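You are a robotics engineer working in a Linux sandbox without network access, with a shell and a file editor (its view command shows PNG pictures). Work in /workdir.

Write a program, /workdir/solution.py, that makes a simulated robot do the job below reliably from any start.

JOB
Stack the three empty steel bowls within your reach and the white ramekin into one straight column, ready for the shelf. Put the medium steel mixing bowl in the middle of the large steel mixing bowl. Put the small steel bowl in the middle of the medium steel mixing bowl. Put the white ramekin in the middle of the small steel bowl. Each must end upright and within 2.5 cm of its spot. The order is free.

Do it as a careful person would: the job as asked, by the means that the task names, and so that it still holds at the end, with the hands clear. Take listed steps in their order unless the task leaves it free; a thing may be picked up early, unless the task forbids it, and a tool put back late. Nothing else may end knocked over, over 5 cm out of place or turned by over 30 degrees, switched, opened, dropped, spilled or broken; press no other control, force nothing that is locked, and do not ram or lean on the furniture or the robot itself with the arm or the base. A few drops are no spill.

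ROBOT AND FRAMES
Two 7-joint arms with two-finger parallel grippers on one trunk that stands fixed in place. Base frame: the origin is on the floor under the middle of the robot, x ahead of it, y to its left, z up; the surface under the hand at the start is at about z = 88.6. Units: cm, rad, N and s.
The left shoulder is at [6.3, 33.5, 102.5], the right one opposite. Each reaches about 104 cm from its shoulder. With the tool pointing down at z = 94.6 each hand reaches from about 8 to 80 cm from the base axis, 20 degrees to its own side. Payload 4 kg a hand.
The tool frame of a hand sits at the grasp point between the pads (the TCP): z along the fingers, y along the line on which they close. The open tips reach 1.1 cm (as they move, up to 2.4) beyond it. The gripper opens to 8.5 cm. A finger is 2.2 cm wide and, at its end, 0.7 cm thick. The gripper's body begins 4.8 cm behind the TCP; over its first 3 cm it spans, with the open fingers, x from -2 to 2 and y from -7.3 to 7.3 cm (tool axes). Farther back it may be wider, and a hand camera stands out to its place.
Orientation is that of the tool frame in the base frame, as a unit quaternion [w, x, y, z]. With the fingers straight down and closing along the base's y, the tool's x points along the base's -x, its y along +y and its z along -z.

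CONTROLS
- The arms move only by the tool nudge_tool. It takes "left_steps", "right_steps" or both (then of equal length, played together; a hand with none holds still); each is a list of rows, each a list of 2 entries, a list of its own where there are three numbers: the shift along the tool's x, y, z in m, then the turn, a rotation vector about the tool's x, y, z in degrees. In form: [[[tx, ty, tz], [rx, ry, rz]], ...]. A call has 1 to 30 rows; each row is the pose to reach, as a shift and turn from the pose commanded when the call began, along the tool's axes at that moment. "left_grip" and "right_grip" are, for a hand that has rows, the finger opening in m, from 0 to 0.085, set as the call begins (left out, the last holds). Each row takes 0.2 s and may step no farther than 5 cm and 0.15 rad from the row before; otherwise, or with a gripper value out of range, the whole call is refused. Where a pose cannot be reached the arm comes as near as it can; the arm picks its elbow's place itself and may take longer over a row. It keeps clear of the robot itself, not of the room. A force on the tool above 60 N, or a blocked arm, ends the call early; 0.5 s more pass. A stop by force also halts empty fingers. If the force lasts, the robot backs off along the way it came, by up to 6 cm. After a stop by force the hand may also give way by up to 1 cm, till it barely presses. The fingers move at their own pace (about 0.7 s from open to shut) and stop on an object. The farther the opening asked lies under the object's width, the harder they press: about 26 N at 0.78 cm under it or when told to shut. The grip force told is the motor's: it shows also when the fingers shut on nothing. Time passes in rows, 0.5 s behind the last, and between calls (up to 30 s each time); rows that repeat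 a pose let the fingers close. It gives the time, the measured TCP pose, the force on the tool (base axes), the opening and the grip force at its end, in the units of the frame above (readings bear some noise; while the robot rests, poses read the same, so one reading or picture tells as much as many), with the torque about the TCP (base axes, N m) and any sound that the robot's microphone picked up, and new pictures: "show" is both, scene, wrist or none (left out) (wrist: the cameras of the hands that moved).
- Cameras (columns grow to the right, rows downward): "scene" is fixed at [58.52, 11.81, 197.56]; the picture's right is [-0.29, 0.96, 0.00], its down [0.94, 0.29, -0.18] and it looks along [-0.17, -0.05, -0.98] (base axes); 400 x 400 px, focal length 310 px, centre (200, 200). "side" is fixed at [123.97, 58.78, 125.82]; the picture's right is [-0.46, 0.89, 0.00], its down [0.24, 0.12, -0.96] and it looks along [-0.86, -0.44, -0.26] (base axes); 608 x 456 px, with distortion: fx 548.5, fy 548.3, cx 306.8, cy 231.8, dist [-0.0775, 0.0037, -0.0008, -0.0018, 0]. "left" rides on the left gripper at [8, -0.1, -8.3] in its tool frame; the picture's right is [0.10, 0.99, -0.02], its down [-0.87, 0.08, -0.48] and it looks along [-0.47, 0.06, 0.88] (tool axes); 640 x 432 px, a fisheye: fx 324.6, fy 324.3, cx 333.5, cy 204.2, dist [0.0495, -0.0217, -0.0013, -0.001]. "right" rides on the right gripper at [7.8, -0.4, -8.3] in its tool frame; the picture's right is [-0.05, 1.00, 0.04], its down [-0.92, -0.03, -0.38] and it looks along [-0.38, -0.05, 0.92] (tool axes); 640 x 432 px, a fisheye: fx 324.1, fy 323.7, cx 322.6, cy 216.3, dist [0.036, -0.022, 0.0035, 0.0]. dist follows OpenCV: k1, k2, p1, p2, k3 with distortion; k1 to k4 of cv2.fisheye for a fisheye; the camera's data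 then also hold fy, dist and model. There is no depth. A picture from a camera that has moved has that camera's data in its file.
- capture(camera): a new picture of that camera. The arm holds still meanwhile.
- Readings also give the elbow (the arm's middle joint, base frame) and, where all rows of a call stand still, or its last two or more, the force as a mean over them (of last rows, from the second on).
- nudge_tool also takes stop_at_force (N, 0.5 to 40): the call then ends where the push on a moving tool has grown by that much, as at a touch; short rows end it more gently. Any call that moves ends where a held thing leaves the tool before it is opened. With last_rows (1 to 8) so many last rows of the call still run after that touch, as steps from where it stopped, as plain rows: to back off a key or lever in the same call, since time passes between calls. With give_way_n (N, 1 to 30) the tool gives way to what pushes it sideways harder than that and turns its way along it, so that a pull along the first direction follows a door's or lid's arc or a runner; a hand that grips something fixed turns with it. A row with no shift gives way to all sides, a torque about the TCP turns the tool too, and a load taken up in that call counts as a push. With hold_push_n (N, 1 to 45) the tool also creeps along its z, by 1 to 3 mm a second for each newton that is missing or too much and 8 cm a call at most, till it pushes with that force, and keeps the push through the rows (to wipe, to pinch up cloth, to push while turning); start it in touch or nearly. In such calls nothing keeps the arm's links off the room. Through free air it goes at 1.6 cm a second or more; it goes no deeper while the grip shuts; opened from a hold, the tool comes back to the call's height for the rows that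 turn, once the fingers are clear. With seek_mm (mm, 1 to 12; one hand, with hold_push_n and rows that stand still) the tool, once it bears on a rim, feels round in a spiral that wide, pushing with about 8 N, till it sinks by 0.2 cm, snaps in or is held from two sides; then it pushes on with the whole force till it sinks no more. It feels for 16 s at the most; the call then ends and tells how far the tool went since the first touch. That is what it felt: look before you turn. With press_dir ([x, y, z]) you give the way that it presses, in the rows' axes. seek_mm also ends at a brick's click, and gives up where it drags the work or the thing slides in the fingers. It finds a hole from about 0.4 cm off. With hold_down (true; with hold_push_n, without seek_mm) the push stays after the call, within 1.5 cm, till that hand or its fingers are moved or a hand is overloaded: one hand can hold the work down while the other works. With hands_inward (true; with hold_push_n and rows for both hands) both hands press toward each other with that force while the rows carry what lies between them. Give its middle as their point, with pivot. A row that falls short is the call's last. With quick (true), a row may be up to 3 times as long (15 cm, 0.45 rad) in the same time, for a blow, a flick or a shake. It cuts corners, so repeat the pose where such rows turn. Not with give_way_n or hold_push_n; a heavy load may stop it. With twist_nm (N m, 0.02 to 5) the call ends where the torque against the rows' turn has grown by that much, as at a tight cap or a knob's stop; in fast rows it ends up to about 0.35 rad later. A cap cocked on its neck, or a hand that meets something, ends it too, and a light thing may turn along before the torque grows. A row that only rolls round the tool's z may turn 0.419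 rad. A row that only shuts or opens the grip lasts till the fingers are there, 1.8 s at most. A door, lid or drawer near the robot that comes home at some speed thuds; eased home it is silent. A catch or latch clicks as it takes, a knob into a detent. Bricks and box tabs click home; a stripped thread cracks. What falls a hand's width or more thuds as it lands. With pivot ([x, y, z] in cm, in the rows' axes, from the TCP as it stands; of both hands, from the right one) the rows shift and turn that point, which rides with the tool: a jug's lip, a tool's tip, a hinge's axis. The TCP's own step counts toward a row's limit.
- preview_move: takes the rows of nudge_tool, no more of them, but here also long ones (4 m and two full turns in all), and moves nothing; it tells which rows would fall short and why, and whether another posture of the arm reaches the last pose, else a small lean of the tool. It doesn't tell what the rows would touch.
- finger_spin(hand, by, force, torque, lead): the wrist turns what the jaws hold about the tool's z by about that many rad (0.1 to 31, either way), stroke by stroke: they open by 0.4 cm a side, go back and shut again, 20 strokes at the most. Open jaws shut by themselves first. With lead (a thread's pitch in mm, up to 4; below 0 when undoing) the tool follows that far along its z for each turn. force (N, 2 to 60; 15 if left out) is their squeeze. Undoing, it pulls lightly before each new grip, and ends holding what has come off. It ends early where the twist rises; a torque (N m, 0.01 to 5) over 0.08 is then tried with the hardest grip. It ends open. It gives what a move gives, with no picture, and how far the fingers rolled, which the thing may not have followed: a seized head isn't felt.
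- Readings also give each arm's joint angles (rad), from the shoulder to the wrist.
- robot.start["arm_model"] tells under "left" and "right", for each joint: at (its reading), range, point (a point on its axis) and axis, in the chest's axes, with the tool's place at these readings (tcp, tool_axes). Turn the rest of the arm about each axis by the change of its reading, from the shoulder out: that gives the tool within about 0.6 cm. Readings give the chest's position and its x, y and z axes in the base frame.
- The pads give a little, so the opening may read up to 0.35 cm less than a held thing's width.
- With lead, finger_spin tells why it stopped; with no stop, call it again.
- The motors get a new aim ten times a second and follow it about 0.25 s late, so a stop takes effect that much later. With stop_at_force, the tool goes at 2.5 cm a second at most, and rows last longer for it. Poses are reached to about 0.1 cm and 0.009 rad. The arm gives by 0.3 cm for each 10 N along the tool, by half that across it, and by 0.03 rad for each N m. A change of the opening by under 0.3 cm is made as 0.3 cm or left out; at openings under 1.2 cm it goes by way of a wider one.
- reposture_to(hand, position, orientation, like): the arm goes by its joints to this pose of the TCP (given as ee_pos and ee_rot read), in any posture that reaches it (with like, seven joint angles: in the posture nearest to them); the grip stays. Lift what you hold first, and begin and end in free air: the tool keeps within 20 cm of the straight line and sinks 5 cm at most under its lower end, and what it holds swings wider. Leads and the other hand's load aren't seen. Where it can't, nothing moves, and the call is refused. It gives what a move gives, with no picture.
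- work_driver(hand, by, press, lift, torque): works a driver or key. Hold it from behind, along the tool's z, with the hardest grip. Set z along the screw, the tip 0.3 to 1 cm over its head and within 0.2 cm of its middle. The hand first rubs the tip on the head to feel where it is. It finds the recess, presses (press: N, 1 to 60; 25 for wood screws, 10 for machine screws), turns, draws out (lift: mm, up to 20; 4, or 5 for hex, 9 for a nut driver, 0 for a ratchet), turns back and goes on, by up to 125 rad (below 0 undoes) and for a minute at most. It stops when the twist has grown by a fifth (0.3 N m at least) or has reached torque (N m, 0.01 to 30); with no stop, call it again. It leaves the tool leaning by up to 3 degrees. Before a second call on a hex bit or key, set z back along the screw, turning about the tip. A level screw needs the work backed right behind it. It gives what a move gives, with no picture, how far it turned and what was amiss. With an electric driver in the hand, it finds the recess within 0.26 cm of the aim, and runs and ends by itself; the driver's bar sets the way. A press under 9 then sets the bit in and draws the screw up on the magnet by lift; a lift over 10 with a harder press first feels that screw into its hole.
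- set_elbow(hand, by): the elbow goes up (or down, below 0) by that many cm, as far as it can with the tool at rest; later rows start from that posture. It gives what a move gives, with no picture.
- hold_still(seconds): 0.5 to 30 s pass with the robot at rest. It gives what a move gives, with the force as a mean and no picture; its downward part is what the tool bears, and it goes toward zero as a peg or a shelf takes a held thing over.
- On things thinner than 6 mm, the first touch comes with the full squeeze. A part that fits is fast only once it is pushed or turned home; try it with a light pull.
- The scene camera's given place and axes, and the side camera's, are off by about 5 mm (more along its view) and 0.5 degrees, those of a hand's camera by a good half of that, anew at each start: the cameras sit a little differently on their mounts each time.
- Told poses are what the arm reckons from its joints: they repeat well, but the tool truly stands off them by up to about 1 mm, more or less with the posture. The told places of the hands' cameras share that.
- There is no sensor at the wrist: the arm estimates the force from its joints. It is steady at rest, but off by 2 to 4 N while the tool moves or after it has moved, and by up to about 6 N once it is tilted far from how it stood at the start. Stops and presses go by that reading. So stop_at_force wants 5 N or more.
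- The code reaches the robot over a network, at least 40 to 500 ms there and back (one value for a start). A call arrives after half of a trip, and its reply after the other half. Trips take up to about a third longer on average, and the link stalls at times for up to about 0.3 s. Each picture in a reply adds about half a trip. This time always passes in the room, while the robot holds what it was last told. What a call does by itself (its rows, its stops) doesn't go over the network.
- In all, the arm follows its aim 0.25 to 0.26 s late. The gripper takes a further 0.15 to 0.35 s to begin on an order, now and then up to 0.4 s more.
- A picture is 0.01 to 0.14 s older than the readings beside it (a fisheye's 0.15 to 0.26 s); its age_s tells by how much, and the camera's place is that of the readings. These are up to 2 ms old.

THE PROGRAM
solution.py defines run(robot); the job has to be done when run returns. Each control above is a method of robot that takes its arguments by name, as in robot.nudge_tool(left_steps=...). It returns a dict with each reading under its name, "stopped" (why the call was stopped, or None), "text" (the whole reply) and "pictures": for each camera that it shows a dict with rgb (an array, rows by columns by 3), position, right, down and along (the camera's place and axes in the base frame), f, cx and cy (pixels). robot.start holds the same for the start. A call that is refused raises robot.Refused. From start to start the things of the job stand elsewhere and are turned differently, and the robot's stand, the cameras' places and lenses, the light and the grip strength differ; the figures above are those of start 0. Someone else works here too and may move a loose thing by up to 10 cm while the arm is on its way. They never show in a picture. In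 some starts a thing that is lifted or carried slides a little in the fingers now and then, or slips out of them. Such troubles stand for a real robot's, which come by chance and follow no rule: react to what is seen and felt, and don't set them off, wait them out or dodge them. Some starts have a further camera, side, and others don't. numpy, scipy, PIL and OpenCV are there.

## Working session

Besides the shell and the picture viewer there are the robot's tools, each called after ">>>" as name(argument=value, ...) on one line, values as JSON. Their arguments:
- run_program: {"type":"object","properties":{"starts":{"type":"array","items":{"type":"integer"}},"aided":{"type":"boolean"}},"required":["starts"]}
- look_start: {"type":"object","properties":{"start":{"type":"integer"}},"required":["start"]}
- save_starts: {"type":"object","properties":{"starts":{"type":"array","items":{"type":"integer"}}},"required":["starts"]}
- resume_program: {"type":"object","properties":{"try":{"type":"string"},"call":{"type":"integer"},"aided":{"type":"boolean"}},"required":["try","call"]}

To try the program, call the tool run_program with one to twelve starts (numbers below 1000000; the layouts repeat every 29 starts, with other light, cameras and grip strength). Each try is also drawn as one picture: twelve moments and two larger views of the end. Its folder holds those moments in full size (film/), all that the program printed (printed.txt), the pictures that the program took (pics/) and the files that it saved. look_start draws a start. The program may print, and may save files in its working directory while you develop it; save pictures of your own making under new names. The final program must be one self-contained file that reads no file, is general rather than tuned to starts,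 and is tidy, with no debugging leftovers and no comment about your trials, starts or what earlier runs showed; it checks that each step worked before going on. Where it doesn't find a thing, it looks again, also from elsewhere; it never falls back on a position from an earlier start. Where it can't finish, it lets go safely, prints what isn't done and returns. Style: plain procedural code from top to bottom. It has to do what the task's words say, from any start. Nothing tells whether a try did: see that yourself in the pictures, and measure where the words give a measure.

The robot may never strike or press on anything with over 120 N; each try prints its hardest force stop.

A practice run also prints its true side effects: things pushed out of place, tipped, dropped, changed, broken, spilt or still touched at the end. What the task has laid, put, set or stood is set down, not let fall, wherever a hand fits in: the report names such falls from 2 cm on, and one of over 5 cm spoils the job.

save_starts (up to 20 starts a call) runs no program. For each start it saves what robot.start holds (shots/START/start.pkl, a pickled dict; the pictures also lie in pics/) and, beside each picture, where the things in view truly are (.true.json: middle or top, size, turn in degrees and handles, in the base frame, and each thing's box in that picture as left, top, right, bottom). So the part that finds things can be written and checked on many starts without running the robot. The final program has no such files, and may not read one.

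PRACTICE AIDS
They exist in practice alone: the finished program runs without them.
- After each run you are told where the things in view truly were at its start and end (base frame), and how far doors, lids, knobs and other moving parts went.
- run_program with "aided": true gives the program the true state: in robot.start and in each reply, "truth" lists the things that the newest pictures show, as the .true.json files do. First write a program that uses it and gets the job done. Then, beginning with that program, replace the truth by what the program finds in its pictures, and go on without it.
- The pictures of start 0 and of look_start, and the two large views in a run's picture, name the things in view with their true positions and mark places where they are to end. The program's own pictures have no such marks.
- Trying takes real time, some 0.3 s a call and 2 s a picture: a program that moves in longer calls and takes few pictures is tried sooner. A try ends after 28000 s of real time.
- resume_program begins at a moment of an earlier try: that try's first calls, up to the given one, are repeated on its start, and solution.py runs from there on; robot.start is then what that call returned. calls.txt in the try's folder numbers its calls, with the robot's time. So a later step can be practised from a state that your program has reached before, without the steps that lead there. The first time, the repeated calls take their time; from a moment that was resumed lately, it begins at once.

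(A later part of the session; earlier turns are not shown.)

```bash
cd /workdir && md5sum solution.py && wc -l solution.py && ls runs | tail -15 && cat solution.py | sed -n 1,330p
```

```text
42b6fd4f9d5a3a28bd2ca7ef327f18af  solution.py
993 solution.py
017_start89
017_start90
017_start91
017_start92
017_start93
017_start94
018_start20
018_start21
018_start22
018_start23
018_start24
018_start25
018_start26
018_start27
018_start28
"""Nest the medium bowl, the small bowl and the ramekin in the large bowl.

Each thing is found by fitting the circular band of its rim to the edges in all cameras. It is
pinched by its wall, measured again in the hand, centred over its base and set down by touch.
Lengths are in cm and angles in rad, in the base frame.
"""
from collections import namedtuple
from itertools import product
from types import SimpleNamespace

import cv2
import numpy as np
from scipy.linalg import block_diag
from scipy.spatial import cKDTree
from scipy.spatial.transform import Rotation

# Nominal radii of the rim band and of the foot, and the height; the true scale is measured.
Shape = namedtuple("Shape", "outer inner foot height")
SHAPES = {
    "large bowl": Shape(16.97, 16.13, 6.8, 11.6),
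    "medium bowl": Shape(13.47, 12.78, 5.5, 8.9),
    "small bowl": Shape(6.92, 6.52, 2.8, 5.5),
    "ramekin": Shape(4.28, 3.86, 4.1, 4.2),
}
NAMES = list(SHAPES)                   # from the bottom of the column to its top

# How a thing is pinched: the radius of the pinch at the rim, the fingers' lean out of the thing
# and pitch along its rim, the TCP's depth under the rim, the opening to come with, the room that
# the hand needs, and a cost. The first holds best; the others are for a thing close to another.
Pinch = namedtuple("Pinch", "radius lean pitch depth opening room cost")
PINCHES = {
    "medium bowl": [Pinch(12.5, 0.38, 0.0, 1.8, 5.0, 0.3, 0),
                    Pinch(12.2, 0.08, 0.0, -0.5, 2.6, -0.6, 12)],
    "small bowl": [Pinch(6.5, 0.30, 0.0, 0.5, 4.0, 0.3, 0),
                   Pinch(6.3, 0.15, 0.0, -0.4, 2.4, -0.4, 12)],
    "ramekin": [Pinch(3.9, 0.05, 0.0, 0.6, 3.6, 0.3, 0),
                Pinch(3.8, 0.05, 0.45, 0.2, 3.0, 0.0, 10),
                Pinch(3.7, 0.05, 0.0, -0.6, 2.2, -0.4, 12)],
}

# How a thing is set down: its foot's height over that of its base, and how far the pinched side
# is tipped up meanwhile to keep the outer finger off the base.
Seating = namedtuple("Seating", "height tip")
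SEATINGS = {
    "medium bowl": Seating(0.4, 0.14),
    "small bowl": Seating(0.4, 0.12),
    "ramekin": Seating(1.3, 0.07),
}

Rim = namedtuple("Rim", "centre axis scale")
Fit = namedtuple("Fit", "support rim errors covariance")
Pose = namedtuple("Pose", "position axes")
Grip = namedtuple("Grip", "cost hand pinch bearing side")

HANDS = {"left": 1, "right": -1}       # sign of y on that hand's side
CAMERAS = {"scene": 1.0, "side": 1.0, "left": 0.6, "right": 0.6}   # relative mounting error
UP = np.array([0.0, 0.0, 1.0])
ROUGH_COUNTER_Z = 89.0                 # only seeds the first search
WORK_AREA = ((20.0, -55.0), (100.0, 58.0))
SHARED_AREA = ((36.0, -15.0), (62.0, 24.0))                        # what both hands reach well
EDGE_BINS = 12
TRACK_SUPPORT = 0.25                   # confirms a thing where it is expected
FIND_SUPPORT = 0.35                    # finds a thing in a new place
MAX_OFFSET = 1.7                       # from the middle of the base, for a thing to count as placed
MAX_TILT = 0.16
MAX_SAG = 0.25                         # of a thing in the fingers
MAX_STRETCH = 71.5                     # from shoulder to wrist
FINGERTIP = 2.4                        # beyond the TCP, when shut
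HOVER_HEIGHT = 24.0                    # of an empty hand over the counter
WATCH_HEIGHT = 35.0
WATCH_PLACES = ((36, 42), (42, 24), (52, 36), (34, 55))            # x, and y to the hand's own side
MAX_TRANSFERS = 20


# ---------------------------------------------------------------- geometry

def unit(bearing):
    return np.array([np.cos(bearing), np.sin(bearing), 0.0])


def bearing_of(vector):
    return np.arctan2(vector[1], vector[0])


def wrap(angle):
    return (angle + np.pi) % (2 * np.pi) - np.pi


def gap(a, b):
    """Horizontal distance between points."""
    return np.hypot(a[..., 0] - b[..., 0], a[..., 1] - b[..., 1])


def tilt_of(axis):
    return np.arccos(np.clip(axis[2], -1, 1))


def turn(rotvec):
    return Rotation.from_rotvec(rotvec).as_matrix()


def swing(axis):
    """Rotation vector of the shortest turn from straight up to the axis."""
    return tilt_of(axis) * unit(bearing_of(axis) + np.pi / 2)


def circle(centre, axis, radius, count):
    """Points round one circle, or round many if centre and axis are arrays of rows."""
    first = np.cross(axis, np.where(np.abs(axis[..., :1]) < 0.8, [1.0, 0, 0], [0, 1.0, 0]))
    first /= np.linalg.norm(first, axis=-1, keepdims=True)
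    second = np.cross(axis, first)
    angles = np.linspace(0, 2 * np.pi, count, endpoint=False)[:, None]
    return centre[..., None, :] + radius * (np.cos(angles) * first[..., None, :]
                                            + np.sin(angles) * second[..., None, :])


def band(name, rim):
    """Points on the outer and on the inner edge of a rim."""
    shape = SHAPES[name]
    return np.array([circle(rim.centre, rim.axis, radius * rim.scale, 60)
                     for radius in (shape.outer, shape.inner)])


def shell(name, rim, rings=10, count=72):
    """Points all over a thing's wall, from the rim down to the foot."""
    shape = SHAPES[name]
    return np.concatenate([
        circle(rim.centre - rim.axis * rim.scale * shape.height * np.sin(t), rim.axis,
               rim.scale * (shape.foot + (shape.inner - shape.foot) * np.cos(t)), count)
        for t in np.linspace(0, np.pi / 2, rings)], -2)


def other_walls(world, name):
    return [shell(other, rim) for other, rim in world.rims.items() if other != name]


def foot_of(name, rim):
    return rim.centre - rim.axis * rim.scale * SHAPES[name].height


def bottom_of(name, rim):
    return shell(name, rim)[:, 2].min()


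def rims_apart(name, a, b):
    """About the farthest that a point moves from one pose of a rim to another."""
    return (np.linalg.norm(a.centre - b.centre, axis=-1)
            + SHAPES[name].inner * np.linalg.norm(a.axis - b.axis, axis=-1))


def area_points(area, step, z):
    (x0, y0), (x1, y1) = area
    return np.stack(np.meshgrid(np.arange(x0, x1, step), np.arange(y0, y1, step), z), -1).reshape(-1, 3)


def rim_in_base(rim, pose):
    return Rim(pose.position + pose.axes @ rim.centre, pose.axes @ rim.axis, rim.scale)


def rim_in_tool(rim, pose):
    return Rim((rim.centre - pose.position) @ pose.axes, rim.axis @ pose.axes, rim.scale)


def shifted(pose, shift):
    return Pose(pose.position + shift, pose.axes)


def at_height(pose, z):
    return shifted(pose, (z - pose.position[2]) * UP)


def drawn_back(pose, distance):
    return shifted(pose, -distance * pose.axes[:, 2])


def tool_axes(heading, lean):
    """Axes of a tool that points down with its camera toward the heading, then turned by lean."""
    return turn(lean) @ np.column_stack([unit(heading), unit(heading - np.pi / 2), -UP])


# ---------------------------------------------------------------- finding rims in pictures

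def project(view, points):
    """Pixel places of points, for pinhole, distorted and fisheye cameras."""
    rays = points - view["position"]
    x, y, z = rays @ view["right"], rays @ view["down"], rays @ view["along"]
    z = np.maximum(z, 0.5 * np.hypot(x, y) + 1e-6)
    k = view.get("dist")
    if view.get("model") == "fisheye":
        r = np.hypot(x, y) + 1e-9
        t = np.arctan2(r, z)
        stretch = t * np.polyval([k[3], k[2], k[1], k[0], 1], t * t) / r
        u, v = x * stretch, y * stretch
    else:
        u, v = x / z, y / z
        if k is not None:
            r2 = np.minimum(u * u + v * v, 1.5)
            stretch = np.polyval([k[4], k[1], k[0], 1], r2)
            u, v = (u * stretch + 2 * k[2] * u * v + k[3] * (r2 + 2 * u * u),
                    v * stretch + 2 * k[3] * u * v + k[2] * (r2 + 2 * v * v))
    return np.stack([view["cx"] + view["f"] * u, view["cy"] + view.get("fy", view["f"]) * v], -1)


def pixel_index(view, pixels):
    """Rows and columns of pixel places, and whether they lie in the picture."""
    last = np.array(view["rgb"].shape[1::-1]) - 1
    whole = np.rint(pixels).astype(int)
    kept = np.clip(whole, 0, last)
    return kept[..., 1], kept[..., 0], (whole == kept).all(-1)


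def make_view(camera, picture):
    """Add to a picture, for each edge direction, the distance to the nearest such edge."""
    rgb = picture["rgb"]
    image = cv2.GaussianBlur(np.sqrt(rgb.astype(np.float32) + 30), (0, 0), 1.0)
    image = image @ np.float32([[1 / 3, 0.5, 0.25], [1 / 3, -0.5, 0.25], [1 / 3, 0, -0.5]])
    gx, gy = cv2.Scharr(image, -1, 1, 0), cv2.Scharr(image, -1, 0, 1)
    straight, slanted = (gx * gx - gy * gy).sum(2), 2 * (gx * gy).sum(2)
    direction = 0.5 * np.arctan2(slanted, straight)
    strength = np.sqrt(np.hypot(straight, slanted))
    grain = np.percentile(strength[(rgb.max(2) > 25) & (rgb.min(2) < 235)], 30)
    strength = np.minimum(100 * strength / max(grain, 1e-3), 20000)
    edges = cv2.Canny((strength * np.cos(direction)).astype(np.int16),
                      (strength * np.sin(direction)).astype(np.int16), 180, 380, L2gradient=True) > 0
    step = np.pi / EDGE_BINS
    distances = [cv2.distanceTransform(
        np.uint8(~(edges & (np.cos(2 * (direction - i * step)) > np.cos(2 * step)))), cv2.DIST_L2, 3)
        for i in range(EDGE_BINS)]
    first = 6 * list(CAMERAS).index(camera)
    return dict(picture, distances=np.array(distances), mount=slice(first, first + 6))


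def zoom(view, points):
    """Pixels per cm at the points."""
    return view["f"] / np.linalg.norm(points - view["position"], axis=-1)


def facing(view, centre, axis):
    """1 where the view looks well into a rim, falling to 0 where it sees it edge-on."""
    return np.clip(4 * ((view["position"] - centre) * axis).sum(-1) * zoom(view, centre) / view["f"], 0, 1)


def camera_axes(view):
    return np.column_stack([view["right"], view["down"], view["along"]])


def corrected(view, errors):
    """The view with its estimated mounting error, a shift and a turn in its own axes, taken out."""
    axes, error = camera_axes(view), errors[view["mount"]]
    right, down, along = (axes @ turn(-error[3:])).T
    return dict(view, position=view["position"] - axes @ error[:3], right=right, down=down, along=along)


def mount_jacobian(view, points, gradient):
    """Turn a gradient by the points' places into one by the camera's mounting error."""
    axes = camera_axes(view)
    return np.concatenate([gradient @ axes, np.cross(points - view["position"], gradient) @ axes], -1)


def across_sight(view, point):
    ray = point - view["position"]
    return circle(np.zeros(3), ray / np.linalg.norm(ray), 1, 4)[:2]


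def slop(world, view, point):
    """How far the still unknown part of a camera's mounting error may displace the point."""
    jacobian = mount_jacobian(view, point, across_sight(view, point))
    return np.sqrt(np.trace(jacobian @ world.covariance[view["mount"], view["mount"]] @ jacobian.T) / 2)


def outline(view, rings):
    """Pixel places of rings of points, with the outline's normals and their direction bins."""
    pixels = project(view, rings)
    tangent = np.roll(pixels, -1, -2) - np.roll(pixels, 1, -2)
    angle = np.arctan2(tangent[..., 0], -tangent[..., 1])
    bins = np.rint(angle * EDGE_BINS / np.pi).astype(int) % EDGE_BINS
    return pixels, angle, bins


def edge_distance(view, pixels, bins):
    rows, columns, inside = pixel_index(view, pixels)
    return np.where(inside, view["distances"][bins, rows, columns], 1e3)


def rough_scores(world, name, centres, axes):
    """Score many rims at once: edges along a circle count for it, edges across it against."""
    radius = (SHAPES[name].outer + SHAPES[name].inner) / 2
    total = np.zeros(len(centres))
    for part in np.array_split(np.arange(len(centres)), len(centres) // 2000 + 1):
        rings = circle(centres[part], axes[part], radius, 32)
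        for view in world.views:
            pixels, _, bins = outline(corrected(view, world.errors), rings)
            reach = (1.0 + slop(world, view, centres[0])) * zoom(view, rings)
            along, across = (np.maximum(1 - edge_distance(view, pixels, b) / reach, 0).mean(-1)
                             for b in (bins, (bins + EDGE_BINS // 2) % EDGE_BINS))
            score = np.maximum(along - 0.6 * across, 0) ** 1.5
            total[part] += facing(view, centres[part], axes[part]) * score
    return total


def best_shift(view, rings, extent):
    """The shift across the line of sight that lays the rings best on one picture's edges."""
    grid = np.mgrid[-1:1:15j, -1:1:15j].reshape(2, -1).T
    shifts = extent * grid @ across_sight(view, rings.mean((0, 1)))
    pixels, _, bins = outline(view, rings + shifts[:, None, None])
    near = np.maximum(1 - edge_distance(view, pixels, bins) / (1.5 + 0.2 * zoom(view, rings)), 0)
    return shifts[np.argmax(near.mean((1, 2)) - 0.04 * (grid ** 2).sum(1))]


def match_edges(view, rings, reach):
    """Match ring points to edges within reach (cm) along the outline's normals.

    Gives each point's miss (px), its gradient by the point's place, and whether it has an edge.
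    """
    pixels, angle, bins = outline(view, rings)
    normal = np.stack([np.cos(angle), np.sin(angle)], -1)
    steps = np.arange(-12, 12.1, 0.5)
    probes = np.rint(pixels[..., None, :] + steps[:, None] * normal[..., None, :])
    distance = edge_distance(view, probes, bins[..., None])
    choice = np.argmin(distance + 0.2 * np.abs(steps), -1)[..., None]
    misses = ((probes - pixels[..., None, :]) * normal[..., None, :]).sum(-1)
    miss = np.take_along_axis(misses, choice, -1)[..., 0]
    found = ((np.take_along_axis(distance, choice, -1)[..., 0] < 1)
             & (np.abs(miss) < 1.1 + reach * zoom(view, rings)))
    gradient = np.stack([((project(view, rings + 0.01 * e) - pixels) * normal).sum(-1) / 0.01
                         for e in np.eye(3)], -1)
    return miss, gradient, found


def is_hidden(world, name, view, points):
```

>>> run_program(starts=[116,117,118,119,120,121,122,123,124,125,126,127])

```text
start 116: the program ran to its end; ended at 353 s after 170 calls; force stops 0; side effects: none; picture: runs/019_start116/film.png
truly, at the start (base frame, cm): steel mixing bowl middle [68.6, 23.5, 93.0], turned -99.0 degrees; line bowl top [47.1, -16.9, 89.0], turned -166.0 degrees; small steel bowl middle [36.5, 38.6, 91.4], turned 73.0 degrees; bowl m top [68.6, 23.5, 89.0], turned -99.0 degrees; ramekin middle [40.7, 13.2, 90.7], turned -27.0 degrees; bowl s top [36.5, 38.6, 89.0], turned 73.0 degrees; large steel mixing bowl middle [47.1, -16.9, 94.4], turned -166.0 degrees; red tumbler middle [38.5, 53.6, 95.4], turned 166.0 degrees; white vinegar bottle middle [30.7, 69.4, 101.1], turned -142.0 degrees
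truly, at the end (base frame, cm): steel mixing bowl middle [47.2, -17.1, 93.4], turned -140.0 degrees; line bowl top [47.3, -17.0, 89.0], turned -166.0 degrees; small steel bowl middle [47.4, -17.0, 92.2], turned -38.0 degrees; bowl m top [47.2, -17.1, 89.4], turned -140.0 degrees; ramekin middle [47.3, -17.0, 92.9], turned -62.0 degrees; bowl s top [47.4, -17.0, 89.8], turned -38.0 degrees; red tumbler middle [38.5, 53.6, 95.4], turned 166.0 degrees; white vinegar bottle middle [30.7, 69.4, 101.1], turned -142.0 degrees; large steel mixing bowl middle [47.3, -17.0, 94.4], turned -166.0 degrees
The ramekin slipped out of the fingers.
Done: the bowls and the ramekin stand in one column.

start 117: the program ran to its end; ended at 240 s after 140 calls; force stops 0; side effects: none; picture: runs/019_start117/film.png
truly, at the start (base frame, cm): steel mixing bowl middle [62.5, -1.7, 94.2], turned -104.0 degrees; line bowl top [49.1, -34.8, 90.1], turned 173.0 degrees; small steel bowl middle [37.7, 9.9, 92.5], turned 169.0 degrees; bowl m top [62.5, -1.7, 90.1], turned -104.0 degrees; ramekin middle [36.2, -6.5, 91.9], turned 36.0 degrees; bowl s top [37.7, 9.9, 90.1], turned 169.0 degrees; red tumbler middle [41.0, 36.0, 96.5], turned 125.0 degrees; large steel mixing bowl middle [49.1, -34.8, 95.5], turned 173.0 degrees
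truly, at the end (base frame, cm): steel mixing bowl middle [48.9, -34.8, 94.6], turned -129.0 degrees; line bowl top [49.0, -34.8, 90.1], turned 173.0 degrees; small steel bowl middle [49.0, -34.8, 93.3], turned 110.0 degrees; bowl m top [48.9, -34.8, 90.5], turned -129.0 degrees; ramekin middle [49.0, -34.8, 93.9], turned -11.0 degrees; bowl s top [49.0, -34.8, 90.9], turned 110.0 degrees; red tumbler middle [41.0, 36.0, 96.5], turned 125.0 degrees; white vinegar bottle middle [45.3, 54.4, 101.9], turned 122.0 degrees; large steel mixing bowl middle [49.0, -34.8, 95.5], turned 173.0 degrees
Done: the bowls and the ramekin stand in one column.

start 118: the program ran to its end; ended at 281 s after 146 calls; force stops 0; side effects: none; picture: runs/019_start118/film.png
truly, at the start (base frame, cm): steel mixing bowl middle [72.6, 8.7, 93.3], turned 172.0 degrees; line bowl top [46.7, -23.7, 89.3], turned 16.0 degrees; small steel bowl middle [44.4, 21.0, 91.6], turned 63.0 degrees; bowl m top [72.6, 8.7, 89.3], turned 172.0 degrees; ramekin middle [49.5, 1.0, 91.0], turned -164.0 degrees; bowl s top [44.4, 21.0, 89.3], turned 63.0 degrees; red tumbler middle [40.2, 38.5, 95.6], turned 147.0 degrees; large steel mixing bowl middle [46.7, -23.7, 94.7], turned 16.0 degrees; white vinegar bottle middle [39.5, 59.7, 101.5], turned 148.0 degrees
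truly, at the end (base frame, cm): steel mixing bowl middle [46.7, -23.8, 93.7], turned 138.0 degrees; line bowl top [46.8, -24.0, 89.3], turned 16.0 degrees; small steel bowl middle [47.3, -23.8, 92.4], turned 33.0 degrees; bowl m top [46.7, -23.8, 89.7], turned 138.0 degrees; ramekin middle [47.3, -23.9, 93.1], turned -138.0 degrees; bowl s top [47.3, -23.8, 90.1], turned 33.0 degrees; red tumbler middle [40.2, 38.5, 95.6], turned 147.0 degrees; white vinegar bottle middle [39.5, 59.7, 101.5], turned 148.0 degrees; large steel mixing bowl middle [46.8, -24.0, 94.7], turned 16.0 degrees
Done: the bowls and the ramekin stand in one column.

start 119: the program ran to its end; ended at 233 s after 142 calls; force stops 0; side effects: none; picture: runs/019_start119/film.png
truly, at the start (base frame, cm): steel mixing bowl middle [75.1, 24.6, 94.0], turned -88.0 degrees; line bowl top [46.4, -10.4, 89.9], turned -167.0 degrees; small steel bowl middle [32.5, 36.8, 92.3], turned -12.0 degrees; bowl m top [75.1, 24.6, 89.9], turned -88.0 degrees; ramekin middle [31.2, 13.2, 91.7], turned 22.0 degrees; bowl s top [32.5, 36.8, 89.9], turned -12.0 degrees; large steel mixing bowl middle [46.4, -10.4, 95.3], turned -167.0 degrees; red tumbler middle [36.6, 54.8, 96.3], turned -157.0 degrees; white vinegar bottle middle [36.8, 69.8, 102.6], turned -159.0 degrees
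truly, at the end (base frame, cm): steel mixing bowl middle [46.5, -10.1, 94.4], turned -134.0 degrees; line bowl top [46.4, -10.4, 89.9], turned -167.0 degrees; small steel bowl middle [47.0, -10.0, 93.2], turned -152.0 degrees; bowl m top [46.5, -10.1, 90.4], turned -134.0 degrees; ramekin middle [46.9, -9.9, 93.8], turned -1.0 degrees; bowl s top [47.0, -10.0, 90.8], turned -152.0 degrees; red tumbler middle [36.6, 54.8, 96.3], turned -157.0 degrees; white vinegar bottle middle [36.8, 69.8, 102.6], turned -159.0 degrees; large steel mixing bowl middle [46.4, -10.4, 95.3], turned -167.0 degrees
Done: the bowls and the ramekin stand in one column.

start 120: the program ran to its end; ended at 269 s after 145 calls; force stops 0; side effects: none; picture: runs/019_start120/film.png
truly, at the start (base frame, cm): steel mixing bowl middle [58.4, 5.9, 93.2], turned -7.0 degrees; line bowl top [48.9, -25.2, 89.1], turned 8.0 degrees; small steel bowl middle [34.5, 20.3, 91.5], turned 168.0 degrees; bowl m top [58.4, 5.9, 89.1], turned -7.0 degrees; ramekin middle [32.2, 0.2, 90.8], turned -143.0 degrees; bowl s top [34.5, 20.3, 89.1], turned 168.0 degrees; large steel mixing bowl middle [48.9, -25.2, 94.5], turned 8.0 degrees; red tumbler middle [40.7, 43.4, 95.5], turned -163.0 degrees; garlic powder jar middle [68.5, -40.5, 99.3], turned -109.0 degrees
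truly, at the end (base frame, cm): steel mixing bowl middle [49.1, -25.3, 93.6], turned -16.0 degrees; line bowl top [49.2, -25.2, 89.1], turned 8.0 degrees; small steel bowl middle [49.5, -25.1, 92.3], turned 123.0 degrees; bowl m top [49.1, -25.3, 89.5], turned -16.0 degrees; ramekin middle [49.4, -25.1, 93.0], turned 160.0 degrees; bowl s top [49.5, -25.1, 89.9], turned 123.0 degrees; red tumbler middle [40.7, 43.4, 95.5], turned -163.0 degrees; white vinegar bottle middle [35.0, 58.3, 100.9], turned 145.0 degrees; large steel mixing bowl middle [49.2, -25.2, 94.5], turned 8.0 degrees; garlic powder jar middle [68.5, -40.5, 99.3], turned -109.0 degrees
Done: the bowls and the ramekin stand in one column.

start 121: the program ran to its end; ended at 247 s after 143 calls; force stops 0; side effects: none; picture: runs/019_start121/film.png
truly, at the start (base frame, cm): steel mixing bowl middle [74.7, 2.4, 94.4], turned -163.0 degrees; line bowl top [52.5, -29.9, 90.4], turned -172.0 degrees; small steel bowl middle [46.3, 14.5, 92.7], turned -174.0 degrees; bowl m top [74.7, 2.4, 90.4], turned -163.0 degrees; ramekin middle [37.2, -4.9, 92.1], turned -164.0 degrees; bowl s top [46.3, 14.5, 90.4], turned -174.0 degrees; large steel mixing bowl middle [52.5, -29.9, 95.8], turned -172.0 degrees; red tumbler middle [45.5, 39.4, 96.7], turned 172.0 degrees; garlic powder jar middle [76.4, -38.4, 100.4], turned -78.0 degrees; white vinegar bottle middle [44.5, 56.1, 103.0], turned -168.0 degrees
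truly, at the end (base frame, cm): steel mixing bowl middle [52.6, -29.7, 94.8], turned 168.0 degrees; line bowl top [52.7, -29.9, 90.4], turned -171.0 degrees; small steel bowl middle [52.9, -29.6, 93.5], turned 146.0 degrees; bowl m top [52.6, -29.7, 90.8], turned 168.0 degrees; ramekin middle [52.9, -29.5, 94.2], turned 155.0 degrees; bowl s top [52.9, -29.6, 91.2], turned 146.0 degrees; white vinegar bottle middle [44.5, 56.1, 103.0], turned -168.0 degrees; red tumbler middle [45.5, 39.4, 96.7], turned 172.0 degrees; large steel mixing bowl middle [52.7, -29.9, 95.8], turned -171.0 degrees
Done: the bowls and the ramekin stand in one column.

start 122: the program ran to its end; ended at 261 s after 146 calls; force stops 0; side effects: none; picture: runs/019_start122/film.png
truly, at the start (base frame, cm): steel mixing bowl middle [66.4, 14.2, 93.0], turned -180.0 degrees; line bowl top [54.7, -24.8, 88.9], turned 79.0 degrees; small steel bowl middle [42.0, 19.8, 91.3], turned 18.0 degrees; bowl m top [66.4, 14.2, 88.9], turned -180.0 degrees; ramekin middle [43.4, 2.4, 90.7], turned -73.0 degrees; bowl s top [42.0, 19.8, 88.9], turned 18.0 degrees; red tumbler middle [37.4, 36.2, 95.3], turned -138.0 degrees; large steel mixing bowl middle [54.7, -24.8, 94.3], turned 79.0 degrees; white vinegar bottle middle [39.7, 60.3, 100.2], turned -156.0 degrees; garlic powder jar middle [79.9, -29.9, 98.5], turned -137.0 degrees
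truly, at the end (base frame, cm): steel mixing bowl middle [55.2, -24.7, 93.4], turned 151.0 degrees; line bowl top [55.3, -24.7, 88.9], turned 79.0 degrees; small steel bowl middle [55.5, -24.7, 92.1], turned -16.0 degrees; bowl m top [55.2, -24.7, 89.3], turned 151.0 degrees; ramekin middle [55.4, -24.6, 92.8], turned -102.0 degrees; bowl s top [55.5, -24.7, 89.7], turned -16.0 degrees; red tumbler middle [37.4, 36.2, 95.3], turned -138.0 degrees; white vinegar bottle middle [39.7, 60.3, 100.2], turned -156.0 degrees; large steel mixing bowl middle [55.3, -24.7, 94.3], turned 79.0 degrees
Done: the bowls and the ramekin stand in one column.

start 123: the program ran to its end; ended at 268 s after 147 calls; force stops 0; side effects: none; picture: runs/019_start123/film.png
truly, at the start (base frame, cm): steel mixing bowl middle [67.3, 21.8, 93.2], turned -179.0 degrees; line bowl top [54.3, -16.7, 89.2], turned 160.0 degrees; small steel bowl middle [43.3, 32.3, 91.6], turned 92.0 degrees; bowl m top [67.3, 21.8, 89.2], turned -179.0 degrees; ramekin middle [48.1, 18.8, 90.9], turned -14.0 degrees; bowl s top [43.3, 32.3, 89.2], turned 92.0 degrees; large steel mixing bowl middle [54.3, -16.7, 94.6], turned 160.0 degrees; red tumbler middle [43.8, 50.6, 95.6], turned -160.0 degrees; white vinegar bottle middle [42.0, 63.3, 101.1], turned 180.0 degrees
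truly, at the end (base frame, cm): steel mixing bowl middle [54.6, -17.1, 93.6], turned 180.0 degrees; line bowl top [54.7, -17.1, 89.2], turned 160.0 degrees; small steel bowl middle [54.8, -17.2, 92.4], turned 14.0 degrees; bowl m top [54.6, -17.1, 89.6], turned 180.0 degrees; ramekin middle [54.8, -17.2, 93.0], turned -48.0 degrees; bowl s top [54.8, -17.2, 90.0], turned 14.0 degrees; red tumbler middle [43.8, 50.6, 95.6], turned -160.0 degrees; white vinegar bottle middle [42.0, 63.3, 101.1], turned 180.0 degrees; large steel mixing bowl middle [54.7, -17.1, 94.6], turned 160.0 degrees
Done: the bowls and the ramekin stand in one column.

start 124: the program ran to its end; ended at 320 s after 167 calls; force stops 0; side effects: none; picture: runs/019_start124/film.png
truly, at the start (base frame, cm): steel mixing bowl middle [68.0, 9.6, 93.2], turned -9.0 degrees; line bowl top [52.5, -23.8, 89.2], turned -170.0 degrees; small steel bowl middle [38.2, 18.8, 91.6], turned -150.0 degrees; bowl m top [68.0, 9.6, 89.2], turned -9.0 degrees; ramekin middle [38.6, -3.1, 90.9], turned -85.0 degrees; bowl s top [38.2, 18.8, 89.2], turned -150.0 degrees; large steel mixing bowl middle [52.5, -23.8, 94.6], turned -170.0 degrees; red tumbler middle [35.2, 35.7, 95.6], turned -126.0 degrees
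truly, at the end (base frame, cm): steel mixing bowl middle [52.0, -23.5, 93.7], turned -38.0 degrees; line bowl top [52.1, -23.7, 89.2], turned -169.0 degrees; small steel bowl middle [52.5, -23.1, 92.4], turned 169.0 degrees; bowl m top [52.0, -23.4, 89.6], turned -38.0 degrees; ramekin middle [52.5, -23.2, 93.1], turned -78.0 degrees; bowl s top [52.5, -23.1, 90.0], turned 169.0 degrees; red tumbler middle [35.2, 35.7, 95.6], turned -126.0 degrees; white vinegar bottle middle [39.3, 61.4, 101.2], turned 155.0 degrees; large steel mixing bowl middle [52.1, -23.7, 94.6], turned -169.0 degrees
Done: the bowls and the ramekin stand in one column.

start 125: the program ran to its end; ended at 256 s after 144 calls; force stops 0; side effects: none; picture: runs/019_start125/film.png
truly, at the start (base frame, cm): steel mixing bowl middle [62.5, 0.2, 93.8], turned 160.0 degrees; line bowl top [45.0, -32.0, 89.8], turned -91.0 degrees; small steel bowl middle [39.2, 14.5, 92.2], turned 97.0 degrees; bowl m top [62.5, 0.2, 89.8], turned 160.0 degrees; ramekin middle [34.9, 1.6, 91.5], turned 155.0 degrees; bowl s top [39.2, 14.5, 89.8], turned 97.0 degrees; large steel mixing bowl middle [45.0, -32.0, 95.2], turned -91.0 degrees; red tumbler middle [41.1, 34.5, 96.2], turned -176.0 degrees; garlic powder jar middle [73.5, -38.7, 99.2], turned -122.0 degrees
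truly, at the end (base frame, cm): steel mixing bowl middle [44.8, -32.0, 94.2], turned 129.0 degrees; line bowl top [44.7, -31.9, 89.8], turned -90.0 degrees; small steel bowl middle [45.1, -31.6, 93.0], turned 69.0 degrees; bowl m top [44.8, -32.0, 90.2], turned 129.0 degrees; ramekin middle [45.0, -31.6, 93.6], turned 92.0 degrees; bowl s top [45.1, -31.6, 90.6], turned 69.0 degrees; white vinegar bottle middle [40.1, 55.0, 101.5], turned -173.0 degrees; red tumbler middle [41.1, 34.5, 96.2], turned -176.0 degrees; large steel mixing bowl middle [44.7, -31.9, 95.2], turned -90.0 degrees
Done: the bowls and the ramekin stand in one column.

start 126: the program ran to its end; ended at 279 s after 145 calls; force stops 0; side effects: none; picture: runs/019_start126/film.png
truly, at the start (base frame, cm): steel mixing bowl middle [84.1, 13.5, 92.8], turned -9.0 degrees; line bowl top [47.2, -16.1, 88.8], turned 93.0 degrees; small steel bowl middle [39.4, 31.0, 91.2], turned 11.0 degrees; bowl m top [84.1, 13.5, 88.8], turned -9.0 degrees; ramekin middle [42.1, 13.6, 90.5], turned 80.0 degrees; bowl s top [39.4, 31.0, 88.8], turned 11.0 degrees; large steel mixing bowl middle [47.2, -16.1, 94.2], turned 93.0 degrees; red tumbler middle [40.4, 45.1, 95.1], turned -151.0 degrees
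truly, at the end (base frame, cm): steel mixing bowl middle [46.8, -15.9, 93.2], turned -44.0 degrees; line bowl top [47.0, -16.0, 88.8], turned 92.0 degrees; small steel bowl middle [47.4, -16.0, 92.0], turned -109.0 degrees; bowl m top [46.8, -15.9, 89.2], turned -44.0 degrees; ramekin middle [47.3, -16.0, 92.6], turned 53.0 degrees; bowl s top [47.4, -16.0, 89.6], turned -109.0 degrees; red tumbler middle [40.4, 45.1, 95.1], turned -151.0 degrees; white vinegar bottle middle [43.9, 59.3, 101.4], turned -136.0 degrees; large steel mixing bowl middle [47.0, -16.0, 94.2], turned 92.0 degrees
Done: the bowls and the ramekin stand in one column.

start 127: the program ran to its end; ended at 348 s after 206 calls; force stops 0; side effects: none; picture: runs/019_start127/film.png
truly, at the start (base frame, cm): steel mixing bowl middle [66.1, 9.3, 94.0], turned 172.0 degrees; line bowl top [46.8, -24.7, 90.0], turned -176.0 degrees; small steel bowl middle [41.9, 17.2, 92.4], turned 118.0 degrees; bowl m top [66.1, 9.3, 90.0], turned 172.0 degrees; ramekin middle [38.2, 2.3, 91.7], turned -11.0 degrees; bowl s top [41.9, 17.2, 90.0], turned 118.0 degrees; red tumbler middle [45.3, 38.9, 96.3], turned 154.0 degrees; large steel mixing bowl middle [46.8, -24.7, 95.4], turned -176.0 degrees; white vinegar bottle middle [35.3, 61.0, 101.4], turned -168.0 degrees
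truly, at the end (base frame, cm): steel mixing bowl middle [46.9, -24.5, 94.4], turned 141.0 degrees; line bowl top [46.9, -24.6, 90.0], turned -176.0 degrees; small steel bowl middle [47.7, -24.1, 93.2], turned -55.0 degrees; bowl m top [46.9, -24.5, 90.4], turned 141.0 degrees; ramekin middle [47.7, -24.2, 93.8], turned -52.0 degrees; bowl s top [47.7, -24.1, 90.8], turned -55.0 degrees; red tumbler middle [45.3, 38.9, 96.3], turned 154.0 degrees; white vinegar bottle middle [35.3, 61.0, 101.4], turned -168.0 degrees; large steel mixing bowl middle [46.9, -24.6, 95.4], turned -176.0 degrees
Done: the bowls and the ramekin stand in one column.
```

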